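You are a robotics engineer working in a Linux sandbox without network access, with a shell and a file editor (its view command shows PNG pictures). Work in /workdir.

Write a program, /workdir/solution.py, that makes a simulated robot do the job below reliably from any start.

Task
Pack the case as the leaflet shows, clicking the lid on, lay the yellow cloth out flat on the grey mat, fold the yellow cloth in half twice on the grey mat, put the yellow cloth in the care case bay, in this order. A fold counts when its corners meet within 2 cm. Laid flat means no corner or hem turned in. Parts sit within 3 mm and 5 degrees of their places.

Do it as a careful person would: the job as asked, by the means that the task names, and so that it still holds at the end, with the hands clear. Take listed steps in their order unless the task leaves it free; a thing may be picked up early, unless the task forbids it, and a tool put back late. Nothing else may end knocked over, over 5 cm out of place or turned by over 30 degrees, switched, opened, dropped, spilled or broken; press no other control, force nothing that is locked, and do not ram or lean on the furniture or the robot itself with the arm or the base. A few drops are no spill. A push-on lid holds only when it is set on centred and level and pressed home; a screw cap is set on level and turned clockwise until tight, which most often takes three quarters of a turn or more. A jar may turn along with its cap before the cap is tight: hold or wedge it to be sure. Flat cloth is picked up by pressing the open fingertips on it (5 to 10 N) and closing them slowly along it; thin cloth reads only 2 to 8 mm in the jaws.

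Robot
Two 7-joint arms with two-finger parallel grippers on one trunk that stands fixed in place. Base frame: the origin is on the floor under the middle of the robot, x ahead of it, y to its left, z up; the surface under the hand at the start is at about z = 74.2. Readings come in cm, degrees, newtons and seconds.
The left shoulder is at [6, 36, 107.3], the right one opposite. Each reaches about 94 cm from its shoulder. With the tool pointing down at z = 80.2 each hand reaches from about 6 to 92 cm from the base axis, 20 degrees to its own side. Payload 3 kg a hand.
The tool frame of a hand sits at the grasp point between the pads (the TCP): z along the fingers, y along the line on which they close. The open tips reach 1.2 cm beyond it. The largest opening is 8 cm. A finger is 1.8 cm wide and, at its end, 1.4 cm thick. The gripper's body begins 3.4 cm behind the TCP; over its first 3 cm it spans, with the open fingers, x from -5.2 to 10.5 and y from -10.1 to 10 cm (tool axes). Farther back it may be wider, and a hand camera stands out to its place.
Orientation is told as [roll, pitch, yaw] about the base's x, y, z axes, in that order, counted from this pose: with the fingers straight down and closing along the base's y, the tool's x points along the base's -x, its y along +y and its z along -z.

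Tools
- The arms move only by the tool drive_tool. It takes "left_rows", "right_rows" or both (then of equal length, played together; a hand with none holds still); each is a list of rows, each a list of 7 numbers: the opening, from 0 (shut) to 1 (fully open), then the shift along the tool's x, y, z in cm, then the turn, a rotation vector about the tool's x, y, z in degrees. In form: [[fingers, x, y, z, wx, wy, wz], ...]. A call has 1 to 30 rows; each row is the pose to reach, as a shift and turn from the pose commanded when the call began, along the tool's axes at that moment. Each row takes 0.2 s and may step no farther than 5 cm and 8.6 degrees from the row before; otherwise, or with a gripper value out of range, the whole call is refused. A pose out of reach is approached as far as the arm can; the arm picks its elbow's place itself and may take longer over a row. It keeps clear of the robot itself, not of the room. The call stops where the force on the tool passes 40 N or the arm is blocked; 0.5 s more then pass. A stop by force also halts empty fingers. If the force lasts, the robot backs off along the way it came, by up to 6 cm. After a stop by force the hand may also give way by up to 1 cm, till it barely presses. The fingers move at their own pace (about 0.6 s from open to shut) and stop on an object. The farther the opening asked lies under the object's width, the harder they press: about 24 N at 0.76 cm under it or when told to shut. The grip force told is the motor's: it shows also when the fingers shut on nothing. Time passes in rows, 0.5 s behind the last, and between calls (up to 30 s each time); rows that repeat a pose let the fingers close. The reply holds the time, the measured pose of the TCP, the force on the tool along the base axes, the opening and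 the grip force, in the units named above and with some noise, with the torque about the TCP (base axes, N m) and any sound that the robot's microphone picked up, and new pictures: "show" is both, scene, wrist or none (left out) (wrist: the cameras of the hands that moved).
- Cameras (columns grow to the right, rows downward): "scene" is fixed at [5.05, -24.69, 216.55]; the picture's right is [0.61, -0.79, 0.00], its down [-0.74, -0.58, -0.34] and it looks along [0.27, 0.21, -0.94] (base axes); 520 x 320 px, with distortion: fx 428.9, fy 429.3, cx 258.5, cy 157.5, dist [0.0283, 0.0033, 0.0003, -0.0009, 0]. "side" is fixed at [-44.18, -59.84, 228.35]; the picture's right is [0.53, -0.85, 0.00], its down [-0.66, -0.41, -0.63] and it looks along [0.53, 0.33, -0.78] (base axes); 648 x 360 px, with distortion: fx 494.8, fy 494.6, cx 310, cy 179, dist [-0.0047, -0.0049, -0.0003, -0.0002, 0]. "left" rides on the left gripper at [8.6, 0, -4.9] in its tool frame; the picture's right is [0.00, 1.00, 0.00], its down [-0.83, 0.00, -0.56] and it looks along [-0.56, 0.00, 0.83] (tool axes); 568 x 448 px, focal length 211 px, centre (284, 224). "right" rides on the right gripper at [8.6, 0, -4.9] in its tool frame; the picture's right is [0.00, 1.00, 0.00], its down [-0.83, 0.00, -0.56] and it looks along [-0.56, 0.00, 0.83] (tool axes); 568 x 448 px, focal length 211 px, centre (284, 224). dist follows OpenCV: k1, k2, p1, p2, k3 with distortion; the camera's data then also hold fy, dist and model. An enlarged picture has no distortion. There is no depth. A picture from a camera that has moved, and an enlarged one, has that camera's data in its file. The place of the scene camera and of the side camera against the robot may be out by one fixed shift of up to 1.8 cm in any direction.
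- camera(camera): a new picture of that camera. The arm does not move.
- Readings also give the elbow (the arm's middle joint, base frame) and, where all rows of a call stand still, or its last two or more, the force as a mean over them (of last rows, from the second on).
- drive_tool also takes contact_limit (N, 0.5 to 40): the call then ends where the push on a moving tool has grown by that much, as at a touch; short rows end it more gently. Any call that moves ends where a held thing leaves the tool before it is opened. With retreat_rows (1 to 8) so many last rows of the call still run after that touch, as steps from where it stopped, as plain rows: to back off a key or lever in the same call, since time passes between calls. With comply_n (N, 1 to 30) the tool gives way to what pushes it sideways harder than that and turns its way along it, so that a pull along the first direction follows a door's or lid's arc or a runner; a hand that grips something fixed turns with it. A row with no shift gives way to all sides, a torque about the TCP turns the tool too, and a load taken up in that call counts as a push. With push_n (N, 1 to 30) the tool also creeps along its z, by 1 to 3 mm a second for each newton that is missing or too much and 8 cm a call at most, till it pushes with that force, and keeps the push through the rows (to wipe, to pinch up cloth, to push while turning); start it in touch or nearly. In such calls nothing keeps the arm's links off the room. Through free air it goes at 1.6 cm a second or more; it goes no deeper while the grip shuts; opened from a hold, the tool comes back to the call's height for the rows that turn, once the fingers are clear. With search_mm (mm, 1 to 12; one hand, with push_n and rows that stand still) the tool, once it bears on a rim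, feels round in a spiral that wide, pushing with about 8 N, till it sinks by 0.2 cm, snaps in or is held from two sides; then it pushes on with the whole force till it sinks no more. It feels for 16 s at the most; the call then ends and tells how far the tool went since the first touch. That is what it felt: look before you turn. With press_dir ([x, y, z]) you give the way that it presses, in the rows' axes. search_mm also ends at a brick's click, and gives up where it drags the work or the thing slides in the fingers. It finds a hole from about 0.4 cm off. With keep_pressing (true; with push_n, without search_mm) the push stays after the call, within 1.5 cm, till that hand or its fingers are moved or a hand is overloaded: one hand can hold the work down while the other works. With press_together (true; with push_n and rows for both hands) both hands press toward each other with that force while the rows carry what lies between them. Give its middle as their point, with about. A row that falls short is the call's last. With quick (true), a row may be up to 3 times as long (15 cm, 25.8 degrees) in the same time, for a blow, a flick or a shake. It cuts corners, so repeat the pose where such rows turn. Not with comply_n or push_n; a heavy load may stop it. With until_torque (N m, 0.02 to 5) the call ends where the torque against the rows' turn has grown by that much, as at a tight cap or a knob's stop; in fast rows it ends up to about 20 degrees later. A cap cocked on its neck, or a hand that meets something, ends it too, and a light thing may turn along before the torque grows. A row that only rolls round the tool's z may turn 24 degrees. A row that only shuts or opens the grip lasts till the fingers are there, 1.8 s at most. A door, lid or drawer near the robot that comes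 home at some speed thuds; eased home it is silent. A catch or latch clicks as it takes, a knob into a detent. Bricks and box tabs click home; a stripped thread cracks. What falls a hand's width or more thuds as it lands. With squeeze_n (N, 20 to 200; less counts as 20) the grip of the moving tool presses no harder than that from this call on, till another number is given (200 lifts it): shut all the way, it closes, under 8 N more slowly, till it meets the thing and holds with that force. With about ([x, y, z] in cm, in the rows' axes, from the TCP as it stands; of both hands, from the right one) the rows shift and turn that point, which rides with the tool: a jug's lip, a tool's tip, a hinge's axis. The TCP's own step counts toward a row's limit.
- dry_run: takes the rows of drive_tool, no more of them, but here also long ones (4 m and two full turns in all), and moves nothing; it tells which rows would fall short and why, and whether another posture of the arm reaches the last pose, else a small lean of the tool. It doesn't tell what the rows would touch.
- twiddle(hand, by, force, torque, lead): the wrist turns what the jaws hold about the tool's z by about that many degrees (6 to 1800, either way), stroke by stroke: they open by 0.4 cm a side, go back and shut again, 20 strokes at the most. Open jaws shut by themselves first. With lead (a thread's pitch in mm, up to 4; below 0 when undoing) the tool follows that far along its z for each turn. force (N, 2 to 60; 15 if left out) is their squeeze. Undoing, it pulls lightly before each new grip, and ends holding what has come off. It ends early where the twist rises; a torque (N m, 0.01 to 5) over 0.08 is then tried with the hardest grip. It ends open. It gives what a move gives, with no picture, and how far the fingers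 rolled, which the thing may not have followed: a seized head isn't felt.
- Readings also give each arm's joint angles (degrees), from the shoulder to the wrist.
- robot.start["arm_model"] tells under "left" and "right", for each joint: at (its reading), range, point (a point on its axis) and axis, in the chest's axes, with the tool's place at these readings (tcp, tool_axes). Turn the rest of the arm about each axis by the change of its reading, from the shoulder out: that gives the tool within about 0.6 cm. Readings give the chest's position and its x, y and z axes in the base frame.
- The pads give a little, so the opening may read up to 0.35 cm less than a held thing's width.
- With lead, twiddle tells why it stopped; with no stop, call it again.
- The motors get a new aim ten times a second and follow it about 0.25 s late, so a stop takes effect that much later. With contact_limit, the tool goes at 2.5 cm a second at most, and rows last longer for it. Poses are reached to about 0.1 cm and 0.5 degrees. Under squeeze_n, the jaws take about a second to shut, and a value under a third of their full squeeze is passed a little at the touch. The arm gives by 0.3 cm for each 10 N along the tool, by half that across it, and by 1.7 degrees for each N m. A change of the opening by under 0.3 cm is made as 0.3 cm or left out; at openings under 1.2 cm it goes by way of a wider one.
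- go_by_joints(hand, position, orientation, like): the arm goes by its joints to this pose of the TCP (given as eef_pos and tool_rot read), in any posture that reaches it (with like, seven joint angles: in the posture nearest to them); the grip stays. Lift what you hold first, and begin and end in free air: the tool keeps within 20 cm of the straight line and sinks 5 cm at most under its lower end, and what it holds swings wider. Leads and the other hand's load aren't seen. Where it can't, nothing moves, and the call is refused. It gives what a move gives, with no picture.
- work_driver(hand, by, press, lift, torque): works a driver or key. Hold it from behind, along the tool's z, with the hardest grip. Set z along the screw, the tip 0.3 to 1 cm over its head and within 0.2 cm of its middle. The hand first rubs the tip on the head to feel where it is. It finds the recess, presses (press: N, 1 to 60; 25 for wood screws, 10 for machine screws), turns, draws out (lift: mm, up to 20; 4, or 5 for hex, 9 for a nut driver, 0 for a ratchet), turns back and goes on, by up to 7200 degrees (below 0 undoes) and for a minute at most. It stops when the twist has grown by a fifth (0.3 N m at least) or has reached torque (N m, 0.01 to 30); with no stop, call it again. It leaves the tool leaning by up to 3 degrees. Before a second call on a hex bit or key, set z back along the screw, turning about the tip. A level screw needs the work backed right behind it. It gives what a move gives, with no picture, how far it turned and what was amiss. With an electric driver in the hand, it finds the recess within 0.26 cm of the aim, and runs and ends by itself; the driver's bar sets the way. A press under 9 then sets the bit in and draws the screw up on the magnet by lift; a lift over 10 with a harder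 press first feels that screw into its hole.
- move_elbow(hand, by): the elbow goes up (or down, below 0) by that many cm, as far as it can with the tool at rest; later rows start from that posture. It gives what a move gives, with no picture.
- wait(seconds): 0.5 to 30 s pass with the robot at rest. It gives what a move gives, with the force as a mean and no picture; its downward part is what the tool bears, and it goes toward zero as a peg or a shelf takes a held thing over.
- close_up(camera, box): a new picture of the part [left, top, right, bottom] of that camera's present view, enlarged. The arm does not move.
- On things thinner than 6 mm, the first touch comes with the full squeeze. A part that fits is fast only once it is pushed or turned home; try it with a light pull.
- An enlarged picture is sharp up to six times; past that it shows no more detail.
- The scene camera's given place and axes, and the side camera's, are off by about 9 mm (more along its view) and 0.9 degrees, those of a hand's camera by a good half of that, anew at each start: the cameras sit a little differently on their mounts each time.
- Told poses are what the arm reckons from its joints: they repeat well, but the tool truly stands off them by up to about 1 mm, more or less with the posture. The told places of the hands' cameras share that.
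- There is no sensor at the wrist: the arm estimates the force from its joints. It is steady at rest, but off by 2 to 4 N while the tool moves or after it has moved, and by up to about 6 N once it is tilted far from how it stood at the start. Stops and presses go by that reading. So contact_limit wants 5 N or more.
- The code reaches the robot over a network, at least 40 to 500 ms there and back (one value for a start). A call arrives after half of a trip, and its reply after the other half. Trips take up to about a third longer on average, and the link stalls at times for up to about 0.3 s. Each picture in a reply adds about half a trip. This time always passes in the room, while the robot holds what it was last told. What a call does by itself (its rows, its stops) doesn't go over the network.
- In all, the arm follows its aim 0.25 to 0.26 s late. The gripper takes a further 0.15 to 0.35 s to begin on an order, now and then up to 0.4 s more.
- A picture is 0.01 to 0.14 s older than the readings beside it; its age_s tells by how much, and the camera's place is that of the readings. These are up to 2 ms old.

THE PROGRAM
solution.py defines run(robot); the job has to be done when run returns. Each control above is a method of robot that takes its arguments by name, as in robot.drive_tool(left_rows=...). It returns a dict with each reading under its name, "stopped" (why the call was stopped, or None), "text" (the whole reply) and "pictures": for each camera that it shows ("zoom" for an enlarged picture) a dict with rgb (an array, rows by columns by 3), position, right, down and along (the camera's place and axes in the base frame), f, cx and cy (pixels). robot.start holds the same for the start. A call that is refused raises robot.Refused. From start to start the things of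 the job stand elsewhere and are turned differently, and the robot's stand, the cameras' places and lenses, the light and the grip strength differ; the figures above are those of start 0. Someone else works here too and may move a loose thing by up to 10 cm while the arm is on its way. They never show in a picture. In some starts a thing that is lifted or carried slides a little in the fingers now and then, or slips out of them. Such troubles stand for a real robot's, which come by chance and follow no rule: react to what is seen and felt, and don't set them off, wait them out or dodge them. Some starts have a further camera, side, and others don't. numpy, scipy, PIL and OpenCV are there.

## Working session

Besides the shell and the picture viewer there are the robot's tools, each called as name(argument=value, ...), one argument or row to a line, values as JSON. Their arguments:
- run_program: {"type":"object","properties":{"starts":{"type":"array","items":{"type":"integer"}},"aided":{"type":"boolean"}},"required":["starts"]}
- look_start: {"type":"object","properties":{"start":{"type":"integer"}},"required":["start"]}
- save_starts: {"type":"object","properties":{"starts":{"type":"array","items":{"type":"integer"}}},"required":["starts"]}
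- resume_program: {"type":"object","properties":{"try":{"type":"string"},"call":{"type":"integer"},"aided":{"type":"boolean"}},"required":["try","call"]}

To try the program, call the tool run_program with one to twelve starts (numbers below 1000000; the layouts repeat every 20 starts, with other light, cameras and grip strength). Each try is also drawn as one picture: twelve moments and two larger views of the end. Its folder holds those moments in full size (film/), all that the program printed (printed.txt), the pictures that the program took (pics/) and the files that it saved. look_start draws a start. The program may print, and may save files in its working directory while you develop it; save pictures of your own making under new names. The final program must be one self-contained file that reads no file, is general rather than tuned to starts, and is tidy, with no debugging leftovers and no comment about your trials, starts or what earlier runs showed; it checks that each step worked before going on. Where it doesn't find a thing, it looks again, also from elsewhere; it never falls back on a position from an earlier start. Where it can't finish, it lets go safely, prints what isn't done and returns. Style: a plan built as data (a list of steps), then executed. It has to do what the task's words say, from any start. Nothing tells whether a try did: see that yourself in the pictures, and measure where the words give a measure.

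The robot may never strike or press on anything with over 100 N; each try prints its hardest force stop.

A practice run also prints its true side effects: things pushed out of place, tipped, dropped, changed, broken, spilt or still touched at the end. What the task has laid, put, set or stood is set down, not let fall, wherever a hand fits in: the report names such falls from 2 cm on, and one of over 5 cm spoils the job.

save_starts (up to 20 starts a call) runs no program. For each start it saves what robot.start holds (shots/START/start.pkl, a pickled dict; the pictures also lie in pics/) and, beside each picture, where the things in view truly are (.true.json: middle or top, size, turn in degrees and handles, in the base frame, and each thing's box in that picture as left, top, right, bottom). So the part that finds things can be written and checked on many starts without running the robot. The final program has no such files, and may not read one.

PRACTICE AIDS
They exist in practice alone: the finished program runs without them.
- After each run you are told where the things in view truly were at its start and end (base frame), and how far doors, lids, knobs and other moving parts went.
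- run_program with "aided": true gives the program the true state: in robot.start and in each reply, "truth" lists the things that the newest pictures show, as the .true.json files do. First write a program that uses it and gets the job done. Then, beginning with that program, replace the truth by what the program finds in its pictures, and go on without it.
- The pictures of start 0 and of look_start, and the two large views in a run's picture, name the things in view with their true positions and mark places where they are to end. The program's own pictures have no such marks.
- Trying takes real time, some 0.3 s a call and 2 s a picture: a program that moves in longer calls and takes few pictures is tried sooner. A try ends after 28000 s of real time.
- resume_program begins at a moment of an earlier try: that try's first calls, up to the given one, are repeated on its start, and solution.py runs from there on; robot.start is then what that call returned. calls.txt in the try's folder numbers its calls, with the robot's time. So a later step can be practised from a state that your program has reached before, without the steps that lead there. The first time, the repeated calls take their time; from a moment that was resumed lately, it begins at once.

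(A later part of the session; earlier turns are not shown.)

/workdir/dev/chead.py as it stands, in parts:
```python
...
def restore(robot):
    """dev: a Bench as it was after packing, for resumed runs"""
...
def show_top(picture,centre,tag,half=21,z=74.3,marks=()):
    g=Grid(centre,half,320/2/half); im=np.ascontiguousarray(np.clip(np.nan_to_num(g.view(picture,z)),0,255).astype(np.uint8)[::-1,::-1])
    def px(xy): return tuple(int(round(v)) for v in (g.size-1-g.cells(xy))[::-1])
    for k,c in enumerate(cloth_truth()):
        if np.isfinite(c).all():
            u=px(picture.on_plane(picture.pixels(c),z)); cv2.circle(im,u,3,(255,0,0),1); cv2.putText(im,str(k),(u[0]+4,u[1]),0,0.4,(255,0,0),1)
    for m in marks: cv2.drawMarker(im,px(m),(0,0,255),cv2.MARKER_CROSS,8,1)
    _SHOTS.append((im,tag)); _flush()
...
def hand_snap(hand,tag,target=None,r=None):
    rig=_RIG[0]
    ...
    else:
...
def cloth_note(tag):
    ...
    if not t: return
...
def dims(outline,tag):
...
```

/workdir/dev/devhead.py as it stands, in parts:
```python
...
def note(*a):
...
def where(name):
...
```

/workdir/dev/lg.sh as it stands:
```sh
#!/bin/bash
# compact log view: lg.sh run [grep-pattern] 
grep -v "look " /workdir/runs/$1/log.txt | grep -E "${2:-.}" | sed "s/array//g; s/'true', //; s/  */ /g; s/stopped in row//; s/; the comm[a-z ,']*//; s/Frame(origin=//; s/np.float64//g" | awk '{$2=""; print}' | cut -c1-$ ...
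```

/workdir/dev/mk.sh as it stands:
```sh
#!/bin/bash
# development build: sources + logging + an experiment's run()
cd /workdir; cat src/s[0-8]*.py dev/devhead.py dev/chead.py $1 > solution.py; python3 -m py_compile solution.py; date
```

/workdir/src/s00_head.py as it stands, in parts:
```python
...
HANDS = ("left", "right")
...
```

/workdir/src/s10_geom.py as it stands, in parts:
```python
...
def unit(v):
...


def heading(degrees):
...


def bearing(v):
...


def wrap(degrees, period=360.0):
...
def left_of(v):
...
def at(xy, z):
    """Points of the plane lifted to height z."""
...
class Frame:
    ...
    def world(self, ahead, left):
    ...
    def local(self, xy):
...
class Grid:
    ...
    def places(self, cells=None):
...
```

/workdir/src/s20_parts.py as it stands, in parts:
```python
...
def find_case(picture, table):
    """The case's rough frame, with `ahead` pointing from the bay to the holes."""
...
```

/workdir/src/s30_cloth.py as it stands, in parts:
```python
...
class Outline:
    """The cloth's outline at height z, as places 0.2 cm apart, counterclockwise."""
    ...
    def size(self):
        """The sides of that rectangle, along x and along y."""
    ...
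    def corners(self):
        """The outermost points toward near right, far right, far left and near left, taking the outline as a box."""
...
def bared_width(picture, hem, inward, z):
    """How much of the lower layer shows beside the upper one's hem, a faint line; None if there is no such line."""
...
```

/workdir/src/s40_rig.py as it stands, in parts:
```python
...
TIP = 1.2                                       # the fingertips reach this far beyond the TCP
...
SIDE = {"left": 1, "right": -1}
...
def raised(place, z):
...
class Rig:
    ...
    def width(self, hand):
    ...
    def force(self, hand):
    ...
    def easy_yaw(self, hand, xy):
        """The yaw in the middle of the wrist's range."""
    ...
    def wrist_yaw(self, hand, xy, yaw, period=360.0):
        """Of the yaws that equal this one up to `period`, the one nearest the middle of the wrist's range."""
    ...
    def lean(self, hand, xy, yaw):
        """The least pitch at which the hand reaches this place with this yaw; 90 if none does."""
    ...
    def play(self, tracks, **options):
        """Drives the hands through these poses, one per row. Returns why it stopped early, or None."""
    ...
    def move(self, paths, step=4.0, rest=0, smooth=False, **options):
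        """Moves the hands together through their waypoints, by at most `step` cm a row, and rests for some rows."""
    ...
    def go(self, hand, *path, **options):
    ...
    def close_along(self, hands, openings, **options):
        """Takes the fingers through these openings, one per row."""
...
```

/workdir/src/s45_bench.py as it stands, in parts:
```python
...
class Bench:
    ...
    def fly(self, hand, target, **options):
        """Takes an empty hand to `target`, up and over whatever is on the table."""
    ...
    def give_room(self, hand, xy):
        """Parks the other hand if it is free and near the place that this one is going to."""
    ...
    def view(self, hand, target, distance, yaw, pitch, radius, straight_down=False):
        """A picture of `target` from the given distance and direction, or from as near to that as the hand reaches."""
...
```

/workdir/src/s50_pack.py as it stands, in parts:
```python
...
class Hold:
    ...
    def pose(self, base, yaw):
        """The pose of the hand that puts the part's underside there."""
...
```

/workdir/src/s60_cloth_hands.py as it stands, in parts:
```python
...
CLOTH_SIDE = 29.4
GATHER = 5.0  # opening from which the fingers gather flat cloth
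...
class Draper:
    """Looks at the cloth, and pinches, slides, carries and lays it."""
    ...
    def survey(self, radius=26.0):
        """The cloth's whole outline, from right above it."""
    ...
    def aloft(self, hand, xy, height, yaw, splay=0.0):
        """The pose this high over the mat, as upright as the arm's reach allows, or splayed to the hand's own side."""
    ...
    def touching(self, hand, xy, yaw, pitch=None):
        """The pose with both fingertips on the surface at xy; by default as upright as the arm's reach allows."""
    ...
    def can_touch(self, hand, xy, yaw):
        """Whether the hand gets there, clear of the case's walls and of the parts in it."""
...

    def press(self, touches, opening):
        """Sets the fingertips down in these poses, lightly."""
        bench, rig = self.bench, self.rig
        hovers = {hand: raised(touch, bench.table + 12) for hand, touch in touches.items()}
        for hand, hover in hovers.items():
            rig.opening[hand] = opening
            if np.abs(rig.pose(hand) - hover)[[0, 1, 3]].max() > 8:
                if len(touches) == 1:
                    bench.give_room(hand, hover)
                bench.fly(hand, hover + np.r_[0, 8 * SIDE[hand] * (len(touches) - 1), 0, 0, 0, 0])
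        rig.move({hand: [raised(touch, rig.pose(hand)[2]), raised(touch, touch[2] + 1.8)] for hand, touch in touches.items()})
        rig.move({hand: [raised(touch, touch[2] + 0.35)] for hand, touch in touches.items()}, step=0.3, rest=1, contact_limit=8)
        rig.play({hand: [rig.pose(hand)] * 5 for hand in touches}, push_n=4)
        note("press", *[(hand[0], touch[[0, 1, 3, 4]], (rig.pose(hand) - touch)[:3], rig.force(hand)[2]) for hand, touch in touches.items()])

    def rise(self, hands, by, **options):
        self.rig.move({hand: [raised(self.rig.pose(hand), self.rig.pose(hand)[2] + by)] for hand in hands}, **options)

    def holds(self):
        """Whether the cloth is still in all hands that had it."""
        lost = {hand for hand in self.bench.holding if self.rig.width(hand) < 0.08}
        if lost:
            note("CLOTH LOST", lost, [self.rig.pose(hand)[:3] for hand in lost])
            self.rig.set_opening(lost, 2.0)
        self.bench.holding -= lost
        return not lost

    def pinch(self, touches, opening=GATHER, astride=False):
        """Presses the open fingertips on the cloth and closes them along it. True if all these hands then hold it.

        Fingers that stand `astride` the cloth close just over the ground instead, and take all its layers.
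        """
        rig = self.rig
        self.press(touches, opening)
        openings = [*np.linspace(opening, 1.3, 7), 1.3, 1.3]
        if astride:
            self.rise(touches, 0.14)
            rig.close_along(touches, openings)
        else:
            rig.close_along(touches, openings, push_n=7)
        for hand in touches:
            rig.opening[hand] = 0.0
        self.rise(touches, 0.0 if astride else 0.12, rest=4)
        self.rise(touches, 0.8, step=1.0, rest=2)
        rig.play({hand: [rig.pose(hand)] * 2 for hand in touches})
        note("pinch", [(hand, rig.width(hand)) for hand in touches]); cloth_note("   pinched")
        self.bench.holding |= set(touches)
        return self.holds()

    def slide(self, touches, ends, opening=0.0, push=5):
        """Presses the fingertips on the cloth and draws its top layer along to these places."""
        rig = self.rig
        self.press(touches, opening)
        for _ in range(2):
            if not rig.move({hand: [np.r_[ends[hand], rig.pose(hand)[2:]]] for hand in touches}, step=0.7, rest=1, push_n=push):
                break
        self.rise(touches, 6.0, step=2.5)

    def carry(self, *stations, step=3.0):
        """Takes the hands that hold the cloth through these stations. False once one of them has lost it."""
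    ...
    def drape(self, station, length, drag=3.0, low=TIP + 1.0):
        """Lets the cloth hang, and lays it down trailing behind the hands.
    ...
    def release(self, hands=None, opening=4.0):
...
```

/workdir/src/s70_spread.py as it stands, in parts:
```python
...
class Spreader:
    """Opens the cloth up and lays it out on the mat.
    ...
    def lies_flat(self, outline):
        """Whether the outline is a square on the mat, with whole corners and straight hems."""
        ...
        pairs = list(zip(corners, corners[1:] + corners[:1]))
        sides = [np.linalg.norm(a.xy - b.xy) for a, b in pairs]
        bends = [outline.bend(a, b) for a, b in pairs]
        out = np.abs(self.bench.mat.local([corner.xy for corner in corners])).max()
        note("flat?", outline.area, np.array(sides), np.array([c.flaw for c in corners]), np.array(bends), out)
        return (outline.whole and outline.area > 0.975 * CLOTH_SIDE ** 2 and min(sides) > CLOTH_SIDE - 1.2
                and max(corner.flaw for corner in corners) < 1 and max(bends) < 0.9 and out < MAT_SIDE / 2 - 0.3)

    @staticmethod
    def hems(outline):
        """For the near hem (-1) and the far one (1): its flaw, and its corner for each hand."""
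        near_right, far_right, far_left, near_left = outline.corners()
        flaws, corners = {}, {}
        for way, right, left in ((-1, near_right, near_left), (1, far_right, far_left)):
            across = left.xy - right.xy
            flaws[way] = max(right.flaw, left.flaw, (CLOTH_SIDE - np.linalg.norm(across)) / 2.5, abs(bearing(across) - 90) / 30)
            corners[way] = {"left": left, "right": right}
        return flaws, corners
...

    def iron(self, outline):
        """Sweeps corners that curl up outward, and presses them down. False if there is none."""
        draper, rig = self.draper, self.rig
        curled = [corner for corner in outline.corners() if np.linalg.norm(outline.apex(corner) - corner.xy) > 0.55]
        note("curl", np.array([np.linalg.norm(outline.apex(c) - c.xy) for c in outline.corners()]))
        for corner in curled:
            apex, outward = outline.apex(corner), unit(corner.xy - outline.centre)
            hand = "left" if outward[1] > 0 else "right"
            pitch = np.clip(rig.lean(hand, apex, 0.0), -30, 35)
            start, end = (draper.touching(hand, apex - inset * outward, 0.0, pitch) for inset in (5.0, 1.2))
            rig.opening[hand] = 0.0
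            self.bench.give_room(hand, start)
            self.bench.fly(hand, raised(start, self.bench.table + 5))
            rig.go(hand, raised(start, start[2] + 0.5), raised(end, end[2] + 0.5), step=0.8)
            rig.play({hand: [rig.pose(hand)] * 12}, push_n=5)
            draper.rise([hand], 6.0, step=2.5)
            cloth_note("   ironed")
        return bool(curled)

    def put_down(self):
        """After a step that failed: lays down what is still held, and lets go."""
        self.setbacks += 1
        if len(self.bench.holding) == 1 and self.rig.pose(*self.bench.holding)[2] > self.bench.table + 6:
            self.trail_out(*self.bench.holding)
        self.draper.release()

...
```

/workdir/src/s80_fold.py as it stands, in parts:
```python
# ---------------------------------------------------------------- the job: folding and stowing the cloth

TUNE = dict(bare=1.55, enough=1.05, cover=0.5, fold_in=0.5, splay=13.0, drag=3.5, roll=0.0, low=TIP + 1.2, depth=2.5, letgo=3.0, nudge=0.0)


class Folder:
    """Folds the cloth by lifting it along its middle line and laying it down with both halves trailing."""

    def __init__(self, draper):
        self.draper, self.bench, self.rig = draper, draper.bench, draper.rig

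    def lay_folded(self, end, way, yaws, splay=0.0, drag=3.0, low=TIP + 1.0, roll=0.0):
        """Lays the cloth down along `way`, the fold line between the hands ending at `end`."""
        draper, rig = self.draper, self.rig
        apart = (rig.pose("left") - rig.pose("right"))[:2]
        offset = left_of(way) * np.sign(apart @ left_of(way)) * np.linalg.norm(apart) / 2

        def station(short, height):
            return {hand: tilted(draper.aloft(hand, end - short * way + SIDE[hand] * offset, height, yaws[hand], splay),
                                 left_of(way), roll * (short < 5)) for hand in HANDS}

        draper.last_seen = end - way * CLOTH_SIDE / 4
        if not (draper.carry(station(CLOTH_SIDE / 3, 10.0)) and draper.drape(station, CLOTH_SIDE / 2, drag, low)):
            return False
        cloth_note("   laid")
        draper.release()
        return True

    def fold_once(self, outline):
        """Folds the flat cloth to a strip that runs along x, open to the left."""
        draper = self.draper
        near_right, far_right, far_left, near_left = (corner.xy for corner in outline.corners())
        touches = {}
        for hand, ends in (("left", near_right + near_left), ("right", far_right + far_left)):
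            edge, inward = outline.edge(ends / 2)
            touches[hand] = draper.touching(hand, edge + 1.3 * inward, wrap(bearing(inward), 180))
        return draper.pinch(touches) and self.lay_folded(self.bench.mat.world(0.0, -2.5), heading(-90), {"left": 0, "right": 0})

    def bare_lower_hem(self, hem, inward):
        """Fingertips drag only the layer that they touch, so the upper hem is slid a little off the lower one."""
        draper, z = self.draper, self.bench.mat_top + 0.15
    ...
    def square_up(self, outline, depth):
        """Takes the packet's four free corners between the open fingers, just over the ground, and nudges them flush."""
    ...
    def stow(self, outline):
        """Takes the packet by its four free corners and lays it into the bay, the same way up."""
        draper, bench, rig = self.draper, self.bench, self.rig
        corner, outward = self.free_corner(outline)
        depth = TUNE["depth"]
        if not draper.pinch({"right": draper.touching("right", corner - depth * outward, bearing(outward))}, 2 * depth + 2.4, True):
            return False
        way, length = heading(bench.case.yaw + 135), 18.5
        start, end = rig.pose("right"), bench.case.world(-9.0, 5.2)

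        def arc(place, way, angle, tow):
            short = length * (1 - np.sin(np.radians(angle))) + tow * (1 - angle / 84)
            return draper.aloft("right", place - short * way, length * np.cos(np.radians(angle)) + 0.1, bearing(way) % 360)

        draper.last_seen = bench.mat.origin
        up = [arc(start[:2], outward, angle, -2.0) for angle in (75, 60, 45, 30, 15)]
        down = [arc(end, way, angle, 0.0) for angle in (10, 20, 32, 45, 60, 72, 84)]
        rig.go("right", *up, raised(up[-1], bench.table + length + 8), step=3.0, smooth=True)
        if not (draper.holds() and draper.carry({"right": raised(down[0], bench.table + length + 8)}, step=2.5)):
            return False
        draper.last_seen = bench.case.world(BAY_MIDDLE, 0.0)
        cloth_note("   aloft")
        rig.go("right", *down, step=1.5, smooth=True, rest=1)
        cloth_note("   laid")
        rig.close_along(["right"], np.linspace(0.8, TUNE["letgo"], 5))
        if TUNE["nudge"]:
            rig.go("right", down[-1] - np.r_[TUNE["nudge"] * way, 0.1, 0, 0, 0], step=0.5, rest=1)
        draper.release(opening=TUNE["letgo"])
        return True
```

```bash
cd /workdir && cp -r src src_bak_1020 && python3 - <<'EOF'
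import re
p='src/s60_cloth_hands.py'; s=open(p).read()
old=s[s.index('    def press(self'):s.index('    def rise(self')]
new='''    def press(self, touches, opening):
        """Sets the fingertips down in these poses, lightly. False if a hand does not get there."""
        bench, rig = self.bench, self.rig
        for hand, touch in touches.items():
            rig.opening[hand] = opening
            hover = raised(touch, bench.table + 12)
            if np.abs(rig.pose(hand) - hover)[[0, 1, 3]].max() > 8:
                if len(touches) == 1:
                    bench.give_room(hand, hover)
                else:
                    hover = self.aloft(hand, touch[:2] + [0, 8 * SIDE[hand]], 12, touch[3])
                bench.fly(hand, hover)
        rig.move({hand: [raised(touch, rig.pose(hand)[2]), raised(touch, touch[2] + 1.8)] for hand, touch in touches.items()})
        if any(np.linalg.norm((rig.pose(hand) - touch)[:3]) > 4.5 for hand, touch in touches.items()):
            note("press: not there")
            return False
        rig.move({hand: [raised(touch, touch[2] + 0.35)] for hand, touch in touches.items()}, step=0.3, rest=1, contact_limit=8)
        rig.play({hand: [rig.pose(hand)] * 5 for hand in touches}, push_n=4)
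        note("press", *[(hand[0], touch[[0, 1, 3, 4]], (rig.pose(hand) - touch)[:3], rig.force(hand)[2]) for hand, touch in touches.items()])
        return True

'''
s=s.replace(old,new)
s=s.replace("self.rig.width(hand) < 0.08}","self.rig.width(hand) < 0.1}")
s=s.replace('''        self.press(touches, opening)
        openings =''','''        if not self.press(touches, opening):
            return False
        openings =''')
s=s.replace('''        self.press(touches, opening)
        for _ in range(2):''','''        if not self.press(touches, opening):
            return
        for _ in range(2):''')
s=s.replace('''    def slide(self''','''    def unpinch(self, opening=GATHER):
        """Undoes a pinch on the spot: the fingertips smooth the gathered cloth out again."""
        hands = list(self.bench.holding)
        if hands:
            self.rise(hands, -0.8, step=0.4)
            self.rig.close_along(hands, [*np.linspace(1.3, opening, 7), opening], push_n=5)
            self.release(hands, opening)

    def slide(self''')
open(p,'w').write(s)

p='src/s80_fold.py'; s=open(p).read()
head='''
# ---------------------------------------------------------------- the job: folding and stowing the cloth

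SPLAY = {"left": 28.0, "right": 15.0}  # the second fold has the hands so close together that they must lean outward
COVER = {"left": 0.05, "right": -0.2}  # how far the heels of their fingertips then stand within the strip's edges
TUNE = dict(shift=0.3, depth=2.5, letgo=3.0)


class Folder:
    """Folds the cloth by lifting it along its middle line and laying it down with both halves trailing."""

    def __init__(self, draper):
        self.draper, self.bench, self.rig = draper, draper.bench, draper.rig

    def measures(self, size, less, more):
        """The cloth's outline if it is a full rectangle of about this size along x and y; otherwise None."""
        outline = self.draper.survey(max(size) / 2 + 6)
        excess = outline.size() - size
        dims(outline, "measure")
        note("   excess", excess, outline.area / np.prod(outline.size()))
        if outline.whole and -less < excess.min() and excess.max() < more and outline.area > 0.88 * np.prod(outline.size()):
            return outline
        return None

    def fold_line(self, end, way, yaws, splay):
        """Gives `station(short, height)`: the hands' poses with the line between them that far short of `end`."""
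        apart = (self.rig.pose("left") - self.rig.pose("right"))[:2]
        offset = left_of(way) * np.sign(apart @ left_of(way)) * np.linalg.norm(apart) / 2
        self.draper.last_seen = end - way * CLOTH_SIDE / 4
        return lambda short, height: {
            hand: self.draper.aloft(hand, end - short * way + SIDE[hand] * offset, height, yaws[hand], splay[hand]) for hand in HANDS}

    def fold_once(self, outline):
        """Folds the flat cloth to a strip that runs along x, open to the left. Gives its outline, or None."""
        draper = self.draper
        near_right, far_right, far_left, near_left = (corner.xy for corner in outline.corners())
        touches = {}
        for hand, ends in (("left", near_right + near_left), ("right", far_right + far_left)):
            edge, inward = outline.edge(ends / 2)
            touches[hand] = draper.touching(hand, edge + 1.3 * inward, wrap(bearing(inward), 180))
        if not draper.pinch(touches):
            draper.unpinch()
            return None
        level = dict.fromkeys(HANDS, 0.0)
        station = self.fold_line(self.bench.mat.world(0.0, -2.5), heading(-90), level, level)
        if not (draper.carry(station(CLOTH_SIDE / 3, 10.0)) and draper.drape(station, CLOTH_SIDE / 2)):
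            return None
        cloth_note("   laid")
        draper.release()
        self.rig.move({hand: [self.rig.pose(hand) + [0, 14 * SIDE[hand], 6, 0, 0, 0]] for hand in HANDS})
        return self.measures([CLOTH_SIDE, CLOTH_SIDE / 2], 0.8, 1.5)

    def edge_from_close(self, hand, xy, inward):
        """The exact place of the strip's edge next to xy, and the picture that shows it."""
        z = self.bench.mat_top + 0.15
        picture = self.bench.view(hand, at(xy, z), 13, bearing(inward), 10, 6, straight_down=True)
        show_top(picture, xy, 'edge', 5)
        return Outline(picture, xy, z, 8).edge(xy)[0], picture

    def bare_lower_hem(self, hem, inward, enough):
        """Fingertips drag only the layer that they touch, so the upper hem is slid a little off the lower one."""
        draper = self.draper
        spring, bared, shift = 0.3, 0.0, 0.0
        for attempt in range(4):
            before, (hem, picture) = hem, self.edge_from_close("left", hem, inward)
            seen = bared_width(picture, hem, inward, self.bench.mat_top + 0.15)
            bared = max(bared + shift - spring - (hem - before) @ inward, 0.0) if seen is None else seen
            if not attempt and seen is None:
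                bared = 0.0
            cloth_note("   bared %.2f %.2f" % (shift, bared))
            if bared > enough or attempt == 3:
                break
            shift, start = enough + 0.2 - bared + spring + 0.25 * (not bared), hem + (2.6 + bared) * inward
            draper.slide({"left": draper.touching("left", start, bearing(inward))}, {"left": start + shift * inward}, GATHER)
        return hem

    def pinch_strip(self, outline):
        """Pinches both layers at either end of the strip's short middle line."""
        draper = self.draper
        near_right, far_right, far_left, near_left = (corner.xy for corner in outline.corners())
        lead = TUNE["shift"] * unit(near_left - far_left)  # the far half comes to lie lowest, and takes the longer way round the fold
        hem, inward = outline.edge((near_left + far_left) / 2 + lead)
        back, across = outline.edge((near_right + far_right) / 2 + lead)
        for enough in (0.58, 0.95, 1.3):
            hem = self.bare_lower_hem(hem, inward, enough)
            back, _ = self.edge_from_close("right", back, across)
            touches = {}
            for hand, edge, way in (("left", hem, inward), ("right", back, across)):
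                slant = np.radians(SPLAY[hand])
                heel = 0.9 * np.cos(slant) - TIP * np.sin(slant)
                touches[hand] = draper.touching(hand, edge + (COVER[hand] + heel) * way, bearing(way), -SPLAY[hand])
            if draper.pinch(touches) and self.rig.width("left") > 0.27:
                return True
            draper.unpinch()
        return False

    def fold_again(self, outline):
        """Folds the strip to a packet that is open toward the robot and to the left. Gives its outline, or None."""
        draper, rig = self.draper, self.rig
        if not self.pinch_strip(outline):
            return None
        x, y = self.bench.mat.origin
        station = self.fold_line(np.array([min(x + 13, 65), y + 3]), heading(0), {"left": -90, "right": 90}, SPLAY)
        draper.rise(HANDS, 4.0, step=2.0, rest=1)
        if not draper.carry(station(14.0, 10.0), station(17.2, 18.2), step=2.5):
            return None
        cloth_note("   hung")
        angles = np.radians(np.arange(0, 91, 15))
        arc = [station(14.2 * (1 - np.sin(a)) + 3 - 6 * a / np.pi, 2.4 + 11.8 * np.cos(a)) for a in angles]
        rig.move({hand: [places[hand] for places in arc] for hand in HANDS}, step=2.0, smooth=True, rest=2)
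        if not draper.holds():
            return None
        cloth_note("   laid")
        draper.release()
        return self.measures([CLOTH_SIDE / 2] * 2, 1.2, 2.0)

'''
s=head+s[s.index('    @staticmethod\n    def free_corner'):]
s=s.replace('''        if TUNE["nudge"]:
            rig.go("right", down[-1] - np.r_[TUNE["nudge"] * way, 0.1, 0, 0, 0], step=0.5, rest=1)
''','')
open(p,'w').write(s)

p='src/s70_spread.py'; s=open(p).read()
old=s[s.index('    def iron(self'):s.index('    def put_down')]
new='''    def uncurl(self, outline):
        """Sweeps corners that stand up or lie turned in outward, and bends them back. False if there is none."""
        draper, rig = self.draper, self.rig
        note("curl", np.array([np.linalg.norm(outline.apex(c) - c.xy) for c in outline.corners()]))
        curled = [corner for corner in outline.corners() if 0.85 < np.linalg.norm(outline.apex(corner) - corner.xy) < 3.0]
        for corner in curled:
            apex = outline.apex(corner)
            outward = unit(apex - outline.centre)
            hand = "left" if outward[1] > 0 else "right"
            yaws = rig.wrist_yaw(hand, apex, bearing(outward) + np.array([-90, 90]))
            yaws = [yaw for yaw in yaws if draper.can_touch(hand, apex - 2.3 * outward, yaw)]
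            if not yaws:
                continue
            yaw = min(yaws, key=lambda yaw: abs(yaw - rig.easy_yaw(hand, apex)))
            pitch = rig.lean(hand, apex - 2.3 * outward, yaw)
            start, end = (draper.touching(hand, apex - inset * outward, yaw, pitch) + [0, 0, 0.4, 0, 0, 0] for inset in (7.0, 2.3))
            rig.opening[hand] = 3.4
            self.bench.give_room(hand, start)
            if self.bench.fly(hand, raised(start, self.bench.table + 5)):
                rig.go(hand, start, end, step=0.8, rest=1)
                rig.play({hand: [rig.pose(hand)] * 5}, push_n=4)
                rig.close_along([hand], [*np.linspace(3.4, 1.3, 5), 0.7, 0.7, 0.7], push_n=7)
                cloth_note("   bent")
                rig.close_along([hand], [*np.linspace(1.3, 3.6, 5), 3.6, 3.6], push_n=7)
                draper.rise([hand], 6.0, step=2.5)
            cloth_note("   uncurled")
        return bool(curled)

'''
s=s.replace(old,new)
open(p,'w').write(s)
EOF
cat > dev/c7.py <<'EOF'
TRY='066_start9'
def run(robot):
    bench=restore(robot); dr=Draper(bench); sp=Spreader(dr); f=Folder(dr); rig=bench.rig; dr.last_seen=bench.mat.origin
    o=dr.survey(); sp.uncurl(o); o=dr.survey(); note('curl', np.array([np.linalg.norm(o.apex(c) - c.xy) for c in o.corners()])); sp.lies_flat(o)
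    o=f.fold_once(o); note('STRIP',o is not None)
    o=f.fold_again(o); note('PACKET',o is not None)
    f.square_up(o,2.8); o=dr.survey(14); dims(o,'SQUARED')
    for ahead,left,yaw in ((-3,-24,0),(0,-34,20)):
        c=find_case(bench.view("right",at(bench.mat.world(ahead,left),bench.table),44,yaw,22,40),bench.table); note('case',c,bench.case,where('pine care case'))
    f.stow(o); o=dr.survey(14); dims(o,'STOWED'); note(bench.case.local(o.points).min(0),bench.case.local(o.points).max(0))
    hand_snap('right','end',at(o.centre,75),10)
EOF
dev/mk.sh dev/c7.py; grep -n "def find_case" -A22 src/s20_parts.py; grep -n "def fit_case" -A50 src/s20_parts.py; sed -n 1,75p src/s20_parts.py
```

```text
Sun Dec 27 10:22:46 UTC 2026
224:def find_case(picture, table):
225-    """The case's rough frame, with `ahead` pointing from the bay to the holes."""
226-    grid = Grid(picture.position, 55, 2.5)
227-    pine = likeness(grid.view(picture, table + CASE_HEIGHT - 1, picture.tones()), "pine")
228-    case, step = find_rectangle(pine, grid, CASE_LENGTH, CASE_WIDTH, np.arange(-90, 90, 3))
229-    if step < 0.1:
230-        return None
231-    return max((find_holes(picture, Frame(case.origin, case.yaw + flip), table, list(HOLES), 3.0, 6) for flip in (0, 180)),
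232-               key=lambda result: result[1])[0]
233-
234-
235-def find_holes(picture, case, table, parts, shift, swing):
236-    """The frame near `case` in which these parts' holes look darkest against their rims, and by how much."""
237-    shade = picture.tones()[..., 0].copy()
238-    grid = Grid(case.world(HOLE_ROW, 0.0), shift, 5)
239-    ring = heading(np.arange(0, 360, 20)).T
240-    best = (case, -np.inf)
241-    for yaw in case.yaw + np.arange(-swing, swing + 0.1, 1.5):
242-        steps = []
243-        for left, radius in (HOLES[part] for part in parts):
244-            centres = (grid.places() + left * heading(yaw + 90))[:, :, None]
245-            inner, outer = (picture.colours(at(centres + r * ring, table + CASE_RACK), shade)
246-                            for r in (radius - 0.2, radius + 0.2))
272:def fit_case(picture, case, table, parts, standing=(), focus=0.0):
273-    """The case's exact frame from these parts' holes, truest near the place `focus` of their row; or None."""
274-    lefts = np.array([HOLES[part][0] for part in parts])
275-    expected = at(case.world(HOLE_ROW, lefts), table + CASE_RACK)
276-    middles, shares = map(np.array, zip(*(fit_hole(picture, centre, HOLES[part][1], standing)
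277-                                          for centre, part in zip(expected, parts))))
278-    found = shares > np.where(np.linalg.norm(middles - expected[:, :2], axis=1) < 0.3, 0.58, 0.8)
279-    if not found[np.argmin(np.abs(lefts - focus))] and found.sum() < 2:
280-        return None
281-    lefts, middles, shares = lefts[found], middles[found], shares[found]
282-    yaw = bearing(np.polyfit(lefts, middles, 1)[0]) - 90 if np.ptp(lefts) > 10 else case.yaw
283-    origins = middles - Frame(np.zeros(2), yaw).world(HOLE_ROW, lefts)
284-    if np.ptp(origins, axis=0).max() > 0.5:
285-        return None
286-    return Frame(np.average(origins, 0, shares ** 4 / (4 + (lefts - focus) ** 2)), yaw)
287-
288-
# ---------------------------------------------------------------- the parts and the case

# Each colour as (middle, spread) of Picture.tones; further entries are the same colour in glare or shade.
COLOURS = {
    "black": [((-0.90, 0.05, -0.05), (0.40, 0.07, 0.09)), ((-0.40, 0.00, 0.01), (0.16, 0.05, 0.05))],
    "bristle": [((-0.70, 0.08, -0.06), (0.30, 0.06, 0.07))],
    "green": [((-0.45, -0.42, -0.22), (0.45, 0.16, 0.12))],
    "cream": [((0.15, 0.06, -0.11), (0.30, 0.06, 0.08))],
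    "brass": [((-0.55, 0.33, -0.60), (0.35, 0.08, 0.17))],
    "beech": [((-0.35, 0.23, -0.38), (0.35, 0.05, 0.11))],
    "rouge": [((-0.60, 0.60, -0.15), (0.45, 0.12, 0.12))],
    "blue": [((-0.50, -0.35, 0.30), (0.50, 0.20, 0.17))],
    "wax": [((0.38, 0.14, -0.54), (0.25, 0.07, 0.16)), ((0.58, 0.08, -0.38), (0.15, 0.05, 0.09)),
            ((-0.03, 0.20, -0.67), (0.20, 0.04, 0.07))],
    "red": [((-0.60, 0.77, -0.18), (0.45, 0.13, 0.12)), ((-0.20, 0.55, -0.08), (0.30, 0.10, 0.08)),
            ((0.12, 0.36, -0.01), (0.22, 0.08, 0.06))],
    "pine": [((0.25, 0.16, -0.30), (0.30, 0.07, 0.09))],
}
# The sides of a lying part are lit from above.
LIT_COLOURS = {
    "green": [((-0.25, -0.38, -0.18), (0.35, 0.14, 0.10))],
    "cream": [((0.52, 0.03, -0.06), (0.20, 0.05, 0.07))],
    "brass": [((0.25, 0.15, -0.42), (0.35, 0.08, 0.15))],
    "beech": [((0.15, 0.21, -0.32), (0.25, 0.05, 0.07))],
    "blue": [((-0.10, -0.35, 0.33), (0.35, 0.15, 0.12))],
}


def likeness(tones, colour, lit=False):
    shades = (COLOURS | LIT_COLOURS if lit else COLOURS)[colour]
    misfit = np.min([(((tones - middle) / spread) ** 2).sum(-1) for middle, spread in shades], 0)
    return np.exp(-0.25 * misfit).astype(np.float32)


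@dataclass(frozen=True)
class Part:
    """A round part standing on its foot."""
    name: str
    profile: tuple  # (height, radius) from the foot up
    top: str        # the colour of its top
    bands: tuple    # (from, to, colour) up its side
    rings: tuple    # heights at which an edge runs round it
    grip: float     # height of the grasp point

    @property
    def height(self):
        return self.profile[-1][0]

    @property
    def radius(self):
        return max(r for _, r in self.profile)

    def radius_at(self, height):
        return np.interp(height, *zip(*self.profile), left=0.0, right=0.0)

    @property
    def lying_height(self):
        return float(self.radius_at(2.0))

    def width_at(self, grip):
        """The width between the pads, gripped at this height."""
        return 2 * float(self.radius_at(np.arange(grip - 1.0, grip + 0.5, 0.05)).max())


TIN = Part("wax tin", ((0, 2.5), (3.45, 2.5), (3.6, 2.45)), "wax", (), (3.6,), 3.4)
LID = Part("red lid", ((0, 2.7), (1.15, 2.7), (1.3, 2.55)), "red", (), (0.05, 1.15), 1.4)
BOTTLE = Part("polish bottle", ((0, 1.7), (6.2, 1.7), (7.2, 1.03), (8.6, 1.03), (8.7, 0.95)), "black",
              ((1.7, 5.6, "cream"), (5.7, 7.1, "green")), (1.6, 5.65, 7.2, 8.6), 6.0)
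ROUGE = Part("rouge stick", ((0, 1.15), (5.8, 1.15), (6.1, 0.95)), "rouge",
             ((0.4, 4.2, "blue"),), (0.25, 4.3, 5.8), 5.4)
BRUSH = Part("wax brush", ((0, 0.88), (4.1, 0.88), (4.11, 0.92), (5.4, 0.92), (7.15, 1.15), (7.6, 0.9)), "bristle",
             ((0.3, 4.0, "beech"), (4.2, 5.3, "brass"), (5.6, 7.1, "bristle")), (0.05, 4.1, 5.4, 7.15), 5.0)
PARTS = (TIN, LID, BOTTLE, ROUGE, BRUSH)

CASE_LENGTH, CASE_WIDTH, CASE_HEIGHT = 29.0, 24.0, 3.4
```

resume_program(
  try="066_start9",
  call=367,
  aided=true,
)

```text
start 9: the program ran to its end; ended at 1032 s after 115 calls; force stops 1, the hardest at 40 N; side effects: none; picture: runs/078_start9/film.png
truly, at the start (base frame, cm): polish bottle middle [40.4, 23.8, 78.4], turned 100.0 degrees; wax tin middle [47.0, 28.5, 75.8], turned -73.0 degrees; rouge stick middle [34.4, 29.4, 77.0], turned -168.0 degrees; wax brush middle [43.3, 14.0, 77.8], turned 32.0 degrees; red lid middle [34.7, 15.5, 74.6], turned -28.0 degrees; yellow cloth middle [60.4, 25.2, 75.9], its own corners [[56.3, 37.2, 74.6], [55.5, 27.4, 74.9], [69.6, 20.4, 74.1], [68.9, 21.9, 74.1]], 23% lying open; grey mat top [51.0, -8.5, 74.2], turned -90.0 degrees; care case bay top [44.1, -41.0, 74.6], turned -90.0 degrees; leaflet middle [79.9, -34.2, 87.3], turned -104.0 degrees; pine care case middle [48.0, -41.0, 75.7], turned -90.0 degrees
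truly, at the end (base frame, cm): polish bottle middle [58.0, -32.4, 78.9], turned 100.0 degrees; wax tin middle [58.1, -38.9, 76.4], turned 67.0 degrees; rouge stick middle [58.0, -45.0, 77.6], turned -169.0 degrees; wax brush middle [58.0, -49.9, 78.4], turned 31.0 degrees; red lid middle [58.1, -38.9, 77.9], turned -48.0 degrees; yellow cloth middle [43.2, -40.7, 75.8], its own corners [[38.4, -34.6, 76.1], [37.7, -35.6, 76.2], [38.0, -35.6, 74.7], [39.7, -34.1, 75.6]], 19% lying open; grey mat top [51.0, -8.5, 74.2], turned -90.0 degrees; care case bay top [44.1, -41.0, 74.6], turned -90.0 degrees; pine care case middle [48.0, -41.0, 75.7], turned -90.0 degrees; leaflet middle [79.9, -34.2, 87.3], turned -104.0 degrees
```

```bash
cd /workdir && dev/lg.sh 078_start9 . 230
```

```text
782.2  restored 066_start9 ([51.12, -8.55]), yaw=0.0)
783.4  curl [0.54 0.57 0.51 0.49]
784.8  curl [0.4 0.68 0.46 0.57]
784.8  flat? 867.99 [28.84 29. 28.54 28.48] [0.28 0.72 0.41 0.72] [0.3 0.48 0.65 0.51] 15.93
795.6  press ('l', ([38.84, -7.12, -2.16, 0. ]), ([ 0.01, -0.06, 0.16]), (5.4)) ('r', ([65.68, -7.12, -0.16, 0. ]), ([ 0.02, -0.06, 0.14]), (3.7))
802.1  pinch [('left', 0.2), ('right', 0.23)]
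802.1  pinched [[37.2,-19.7,0.1],[38.2,4.7,1.4],[66.9,5.4,0.1],[66.7,-19.7,0.3]] 0.86 2.5 {}
807.7  hung [[36.2,4.2,4.0],[37.7,6.3,5.0],[65.7,4.1,4.2],[65.4,4.0,4.1]] 0.08 18.7 {01:2.8,23:0.3}
807.7  [(0.2, ([-0.8, -0.8, -2. ])), (0.23, ([-2.7, -0.8, -1.2]))]
814.1  laid [[36.2,1.8,0.1],[37.2,0.9,1.6],[65.7,1.5,0.1],[65.4,1.6,0.1]] 0.51 2.7 {01:2.0,23:0.3}
826.0  measure size [29.84 14.95] area 438.17 sides [29.49 14.21 28.98 14.36] flaw [0.24 0.35 0.62 0.41] bend [0.2 0.46 0.57 0.23] [[36.5, -12.8], [66.0, -12.9], [65.5, 1.3], [36.5, 1.6]]
826.0  measure [[36.2,1.8,0.1],[37.2,0.9,1.6],[65.7,1.5,0.1],[65.4,1.6,0.1]] 0.53 1.6 {01:2.0,23:0.3}
826.0  excess [0.44 0.25] 0.98
826.0  STRIP True
834.5  line 1.38 1.48
834.5  bared 0.00 0.00 [[36.2,1.8,0.1],[37.2,0.9,1.6],[65.7,1.5,0.1],[65.4,1.6,0.1]] 0.53 1.6 {01:2.0,23:0.3}
839.5  press ('l', ([ 50.73, -0.7 , -90. , 0. ]), ([-0. , 0.04, 0.21]), (4.4))
843.8  line 6.79 0.93
843.8  bared 1.33 0.93 [[36.2,1.8,0.1],[37.6,0.2,1.7],[65.4,1.1,0.3],[65.3,1.6,0.1]] 0.53 1.7 {01:2.7,23:0.5}
862.1  press ('l', ([ 50.73, 1.35, -90. , -28. ]), ([-0.03, -0.14, 0.13]), (4.3)) ('r', ([ 50.93, -12.48, 88. , -15. ]), ([0. , 0.15, 0.13]), (2.0))
869.9  pinch [('left', 0.26), ('right', 0.24)]
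869.9  pinched [[38.3,1.6,0.1],[39.2,-0.2,1.7],[63.3,1.2,0.4],[63.4,1.5,0.1]] 0.46 3.3 {01:2.6,23:0.4}
886.9  line 4.29 0.68
886.9  bared 0.00 0.68 [[37.3,1.8,0.1],[38.1,0.0,1.7],[64.6,1.2,0.2],[64.3,1.6,0.1]] 0.48 1.8 {01:2.5,23:0.5}
891.8  press ('l', ([ 50.72, -1.78, -90. , 0. ]), ([ 0.03, -0.07, 0.19]), (3.7))
896.1  line 5.18 1.07
896.1  bared 0.77 1.07 [[37.3,1.8,0.1],[38.3,-0.1,1.7],[64.6,1.2,0.2],[64.3,1.6,0.1]] 0.49 1.9 {01:2.7,23:0.5}
909.5  STOP left hand out of reach, approached as far as the arm can row 13 (row 13: the arm would meet the other arm; short by 0.7 cm and 1.0 degrees)
909.5  untwist left hand out of reach, approached as far as the arm can [-21.1, 19.4, 50.4, 133.1, -25.3, 37.0, -40.4]
910.2  STOP left hand out of reach, approached as far as the arm can row 1 (row 1: the arm would meet the other arm; short by 3.1 cm and 0.0 degrees)
923.6  press ('l', ([ 50.72, 1.22, -90. , -28. ]), ([ 0.01, -0.14, 0.11]), (4.2)) ('r', ([ 50.93, -12.51, 88. , -15. ]), ([0. , 0.09, 0.1 ]), (3.9))
932.3  pinch [('left', 0.37), ('right', 0.34)]
932.3  pinched [[38.0,1.5,0.1],[38.9,-0.4,1.7],[63.4,1.1,0.3],[63.4,1.5,0.1]] 0.46 3.5 {01:2.6,23:0.4}
937.5  hung [[45.4,1.5,3.9],[44.2,-0.4,5.5],[47.9,0.7,4.5],[47.4,1.4,4.1]] 0.08 19.0 {01:2.8,02:2.7,12:4.0,03:2.0,13:3.9,23:0.9}
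941.9  laid [[51.8,2.0,0.3],[52.8,-0.1,2.1],[54.4,1.9,0.1],[52.3,1.6,0.3]] 0.23 3.3 {01:2.9,02:2.6,12:3.2,03:0.6,13:2.5,23:2.1}
952.4  measure size [15.29 15.09] area 223.52 sides [14.53 14.95 14.1 14.52] flaw [0.39 0.35 0.44 0.3 ] bend [0.22 0.68 0.15 0.34] [[51.5, -12.6], [66.0, -13.2], [66.1, 1.8], [52.0, 1.9]]
952.4  measure [[51.7,2.0,0.3],[52.8,0.0,2.1],[54.4,1.9,0.1],[52.3,1.7,0.3]] 0.26 2.1 {01:2.9,02:2.7,12:3.2,03:0.7,13:2.5,23:2.1}
952.4  excess [0.59 0.39] 0.97
952.4  PACKET True
966.2  squared [[52.8,0.4,0.4],[53.6,-1.1,2.1],[54.9,1.7,0.1],[53.1,1.0,0.5]] 0.26 2.1 {01:2.4,02:2.5,12:3.7,03:0.7,13:2.7,23:2.0}
972.1  SQUARED size [15. 15.35] area 220.9 sides [14.29 14.34 13.25 14.52] flaw [0.25 0.52 0.61 2.22] bend [0.26 0.85 0.69 0.54] [[53.0, -13.8], [67.2, -13.1], [66.6, 1.2], [53.4, 0.7]]
972.1  SQUARED [[52.8,0.4,0.4],[53.6,-1.1,2.1],[54.9,1.7,0.1],[53.1,1.0,0.5]] 0.26 2.1 {01:2.4,02:2.5,12:3.7,03:0.7,13:2.7,23:2.0}
975.1  case ([ 45.11, -42.11]), yaw=183.0) Frame(origin=([ 48.08, -40.98]), yaw=-0.2200597205073649) [ 48. -41. 75.7]
978.3  case ([ 47.9 , -41.05]), yaw=0.0) Frame(origin=([ 48.08, -40.98]), yaw=-0.2200597205073649) [ 48. -41. 75.7]
989.2  press ('r', ([ 54.43, -0.26, 135. , -0. ]), ([ 0.01, 0.03, -0.01]), (3.7))
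997.4  STOP close 6 (right hand): the force on the tool passed its limit at 40 N (the readings are from after the
1006.0  pinch [('right', 0.3)]
1006.0  pinched [[54.0,0.3,2.6],[54.3,0.0,3.2],[53.6,0.8,0.0],[53.9,0.4,2.2]] 0.23 4.6 {01:0.7,02:2.7,12:3.4,03:0.4,13:1.1,23:2.3}
1013.8  aloft [[49.4,-46.1,26.8],[49.7,-46.4,27.3],[49.0,-45.6,23.9],[49.3,-46.0,26.4]] 0.12 28.7 {01:0.7,02:3.0,12:3.6,03:0.4,13:1.1,23:2.5}
1019.7  laid [[38.9,-35.3,2.6],[39.1,-35.5,3.2],[38.0,-35.9,0.4],[38.7,-35.0,2.3]] 0.18 4.7 {01:0.7,02:2.5,12:3.0,03:0.5,13:1.1,23:2.2}
1031.2  STOWED size [13.99 14.85] area 158.7 sides [13.9 14.55 8.09 10.91] flaw [ 0.83 0.35 1.04 18.75] bend [1.56 1.08 0.43 1.23] [[37.3, -46.1], [51.2, -46.7], [45.8, -33.1], [38.0, -35.3]]
1031.2  STOWED [[38.4,-34.6,1.9],[37.7,-35.6,2.0],[38.0,-35.6,0.5],[39.7,-34.1,1.4]] 0.19 4.1 {01:1.2,02:1.8,12:1.5,03:1.5,13:2.6,23:2.4}
1031.2  [-11.03 -7.04] [3.17 7.89]
```

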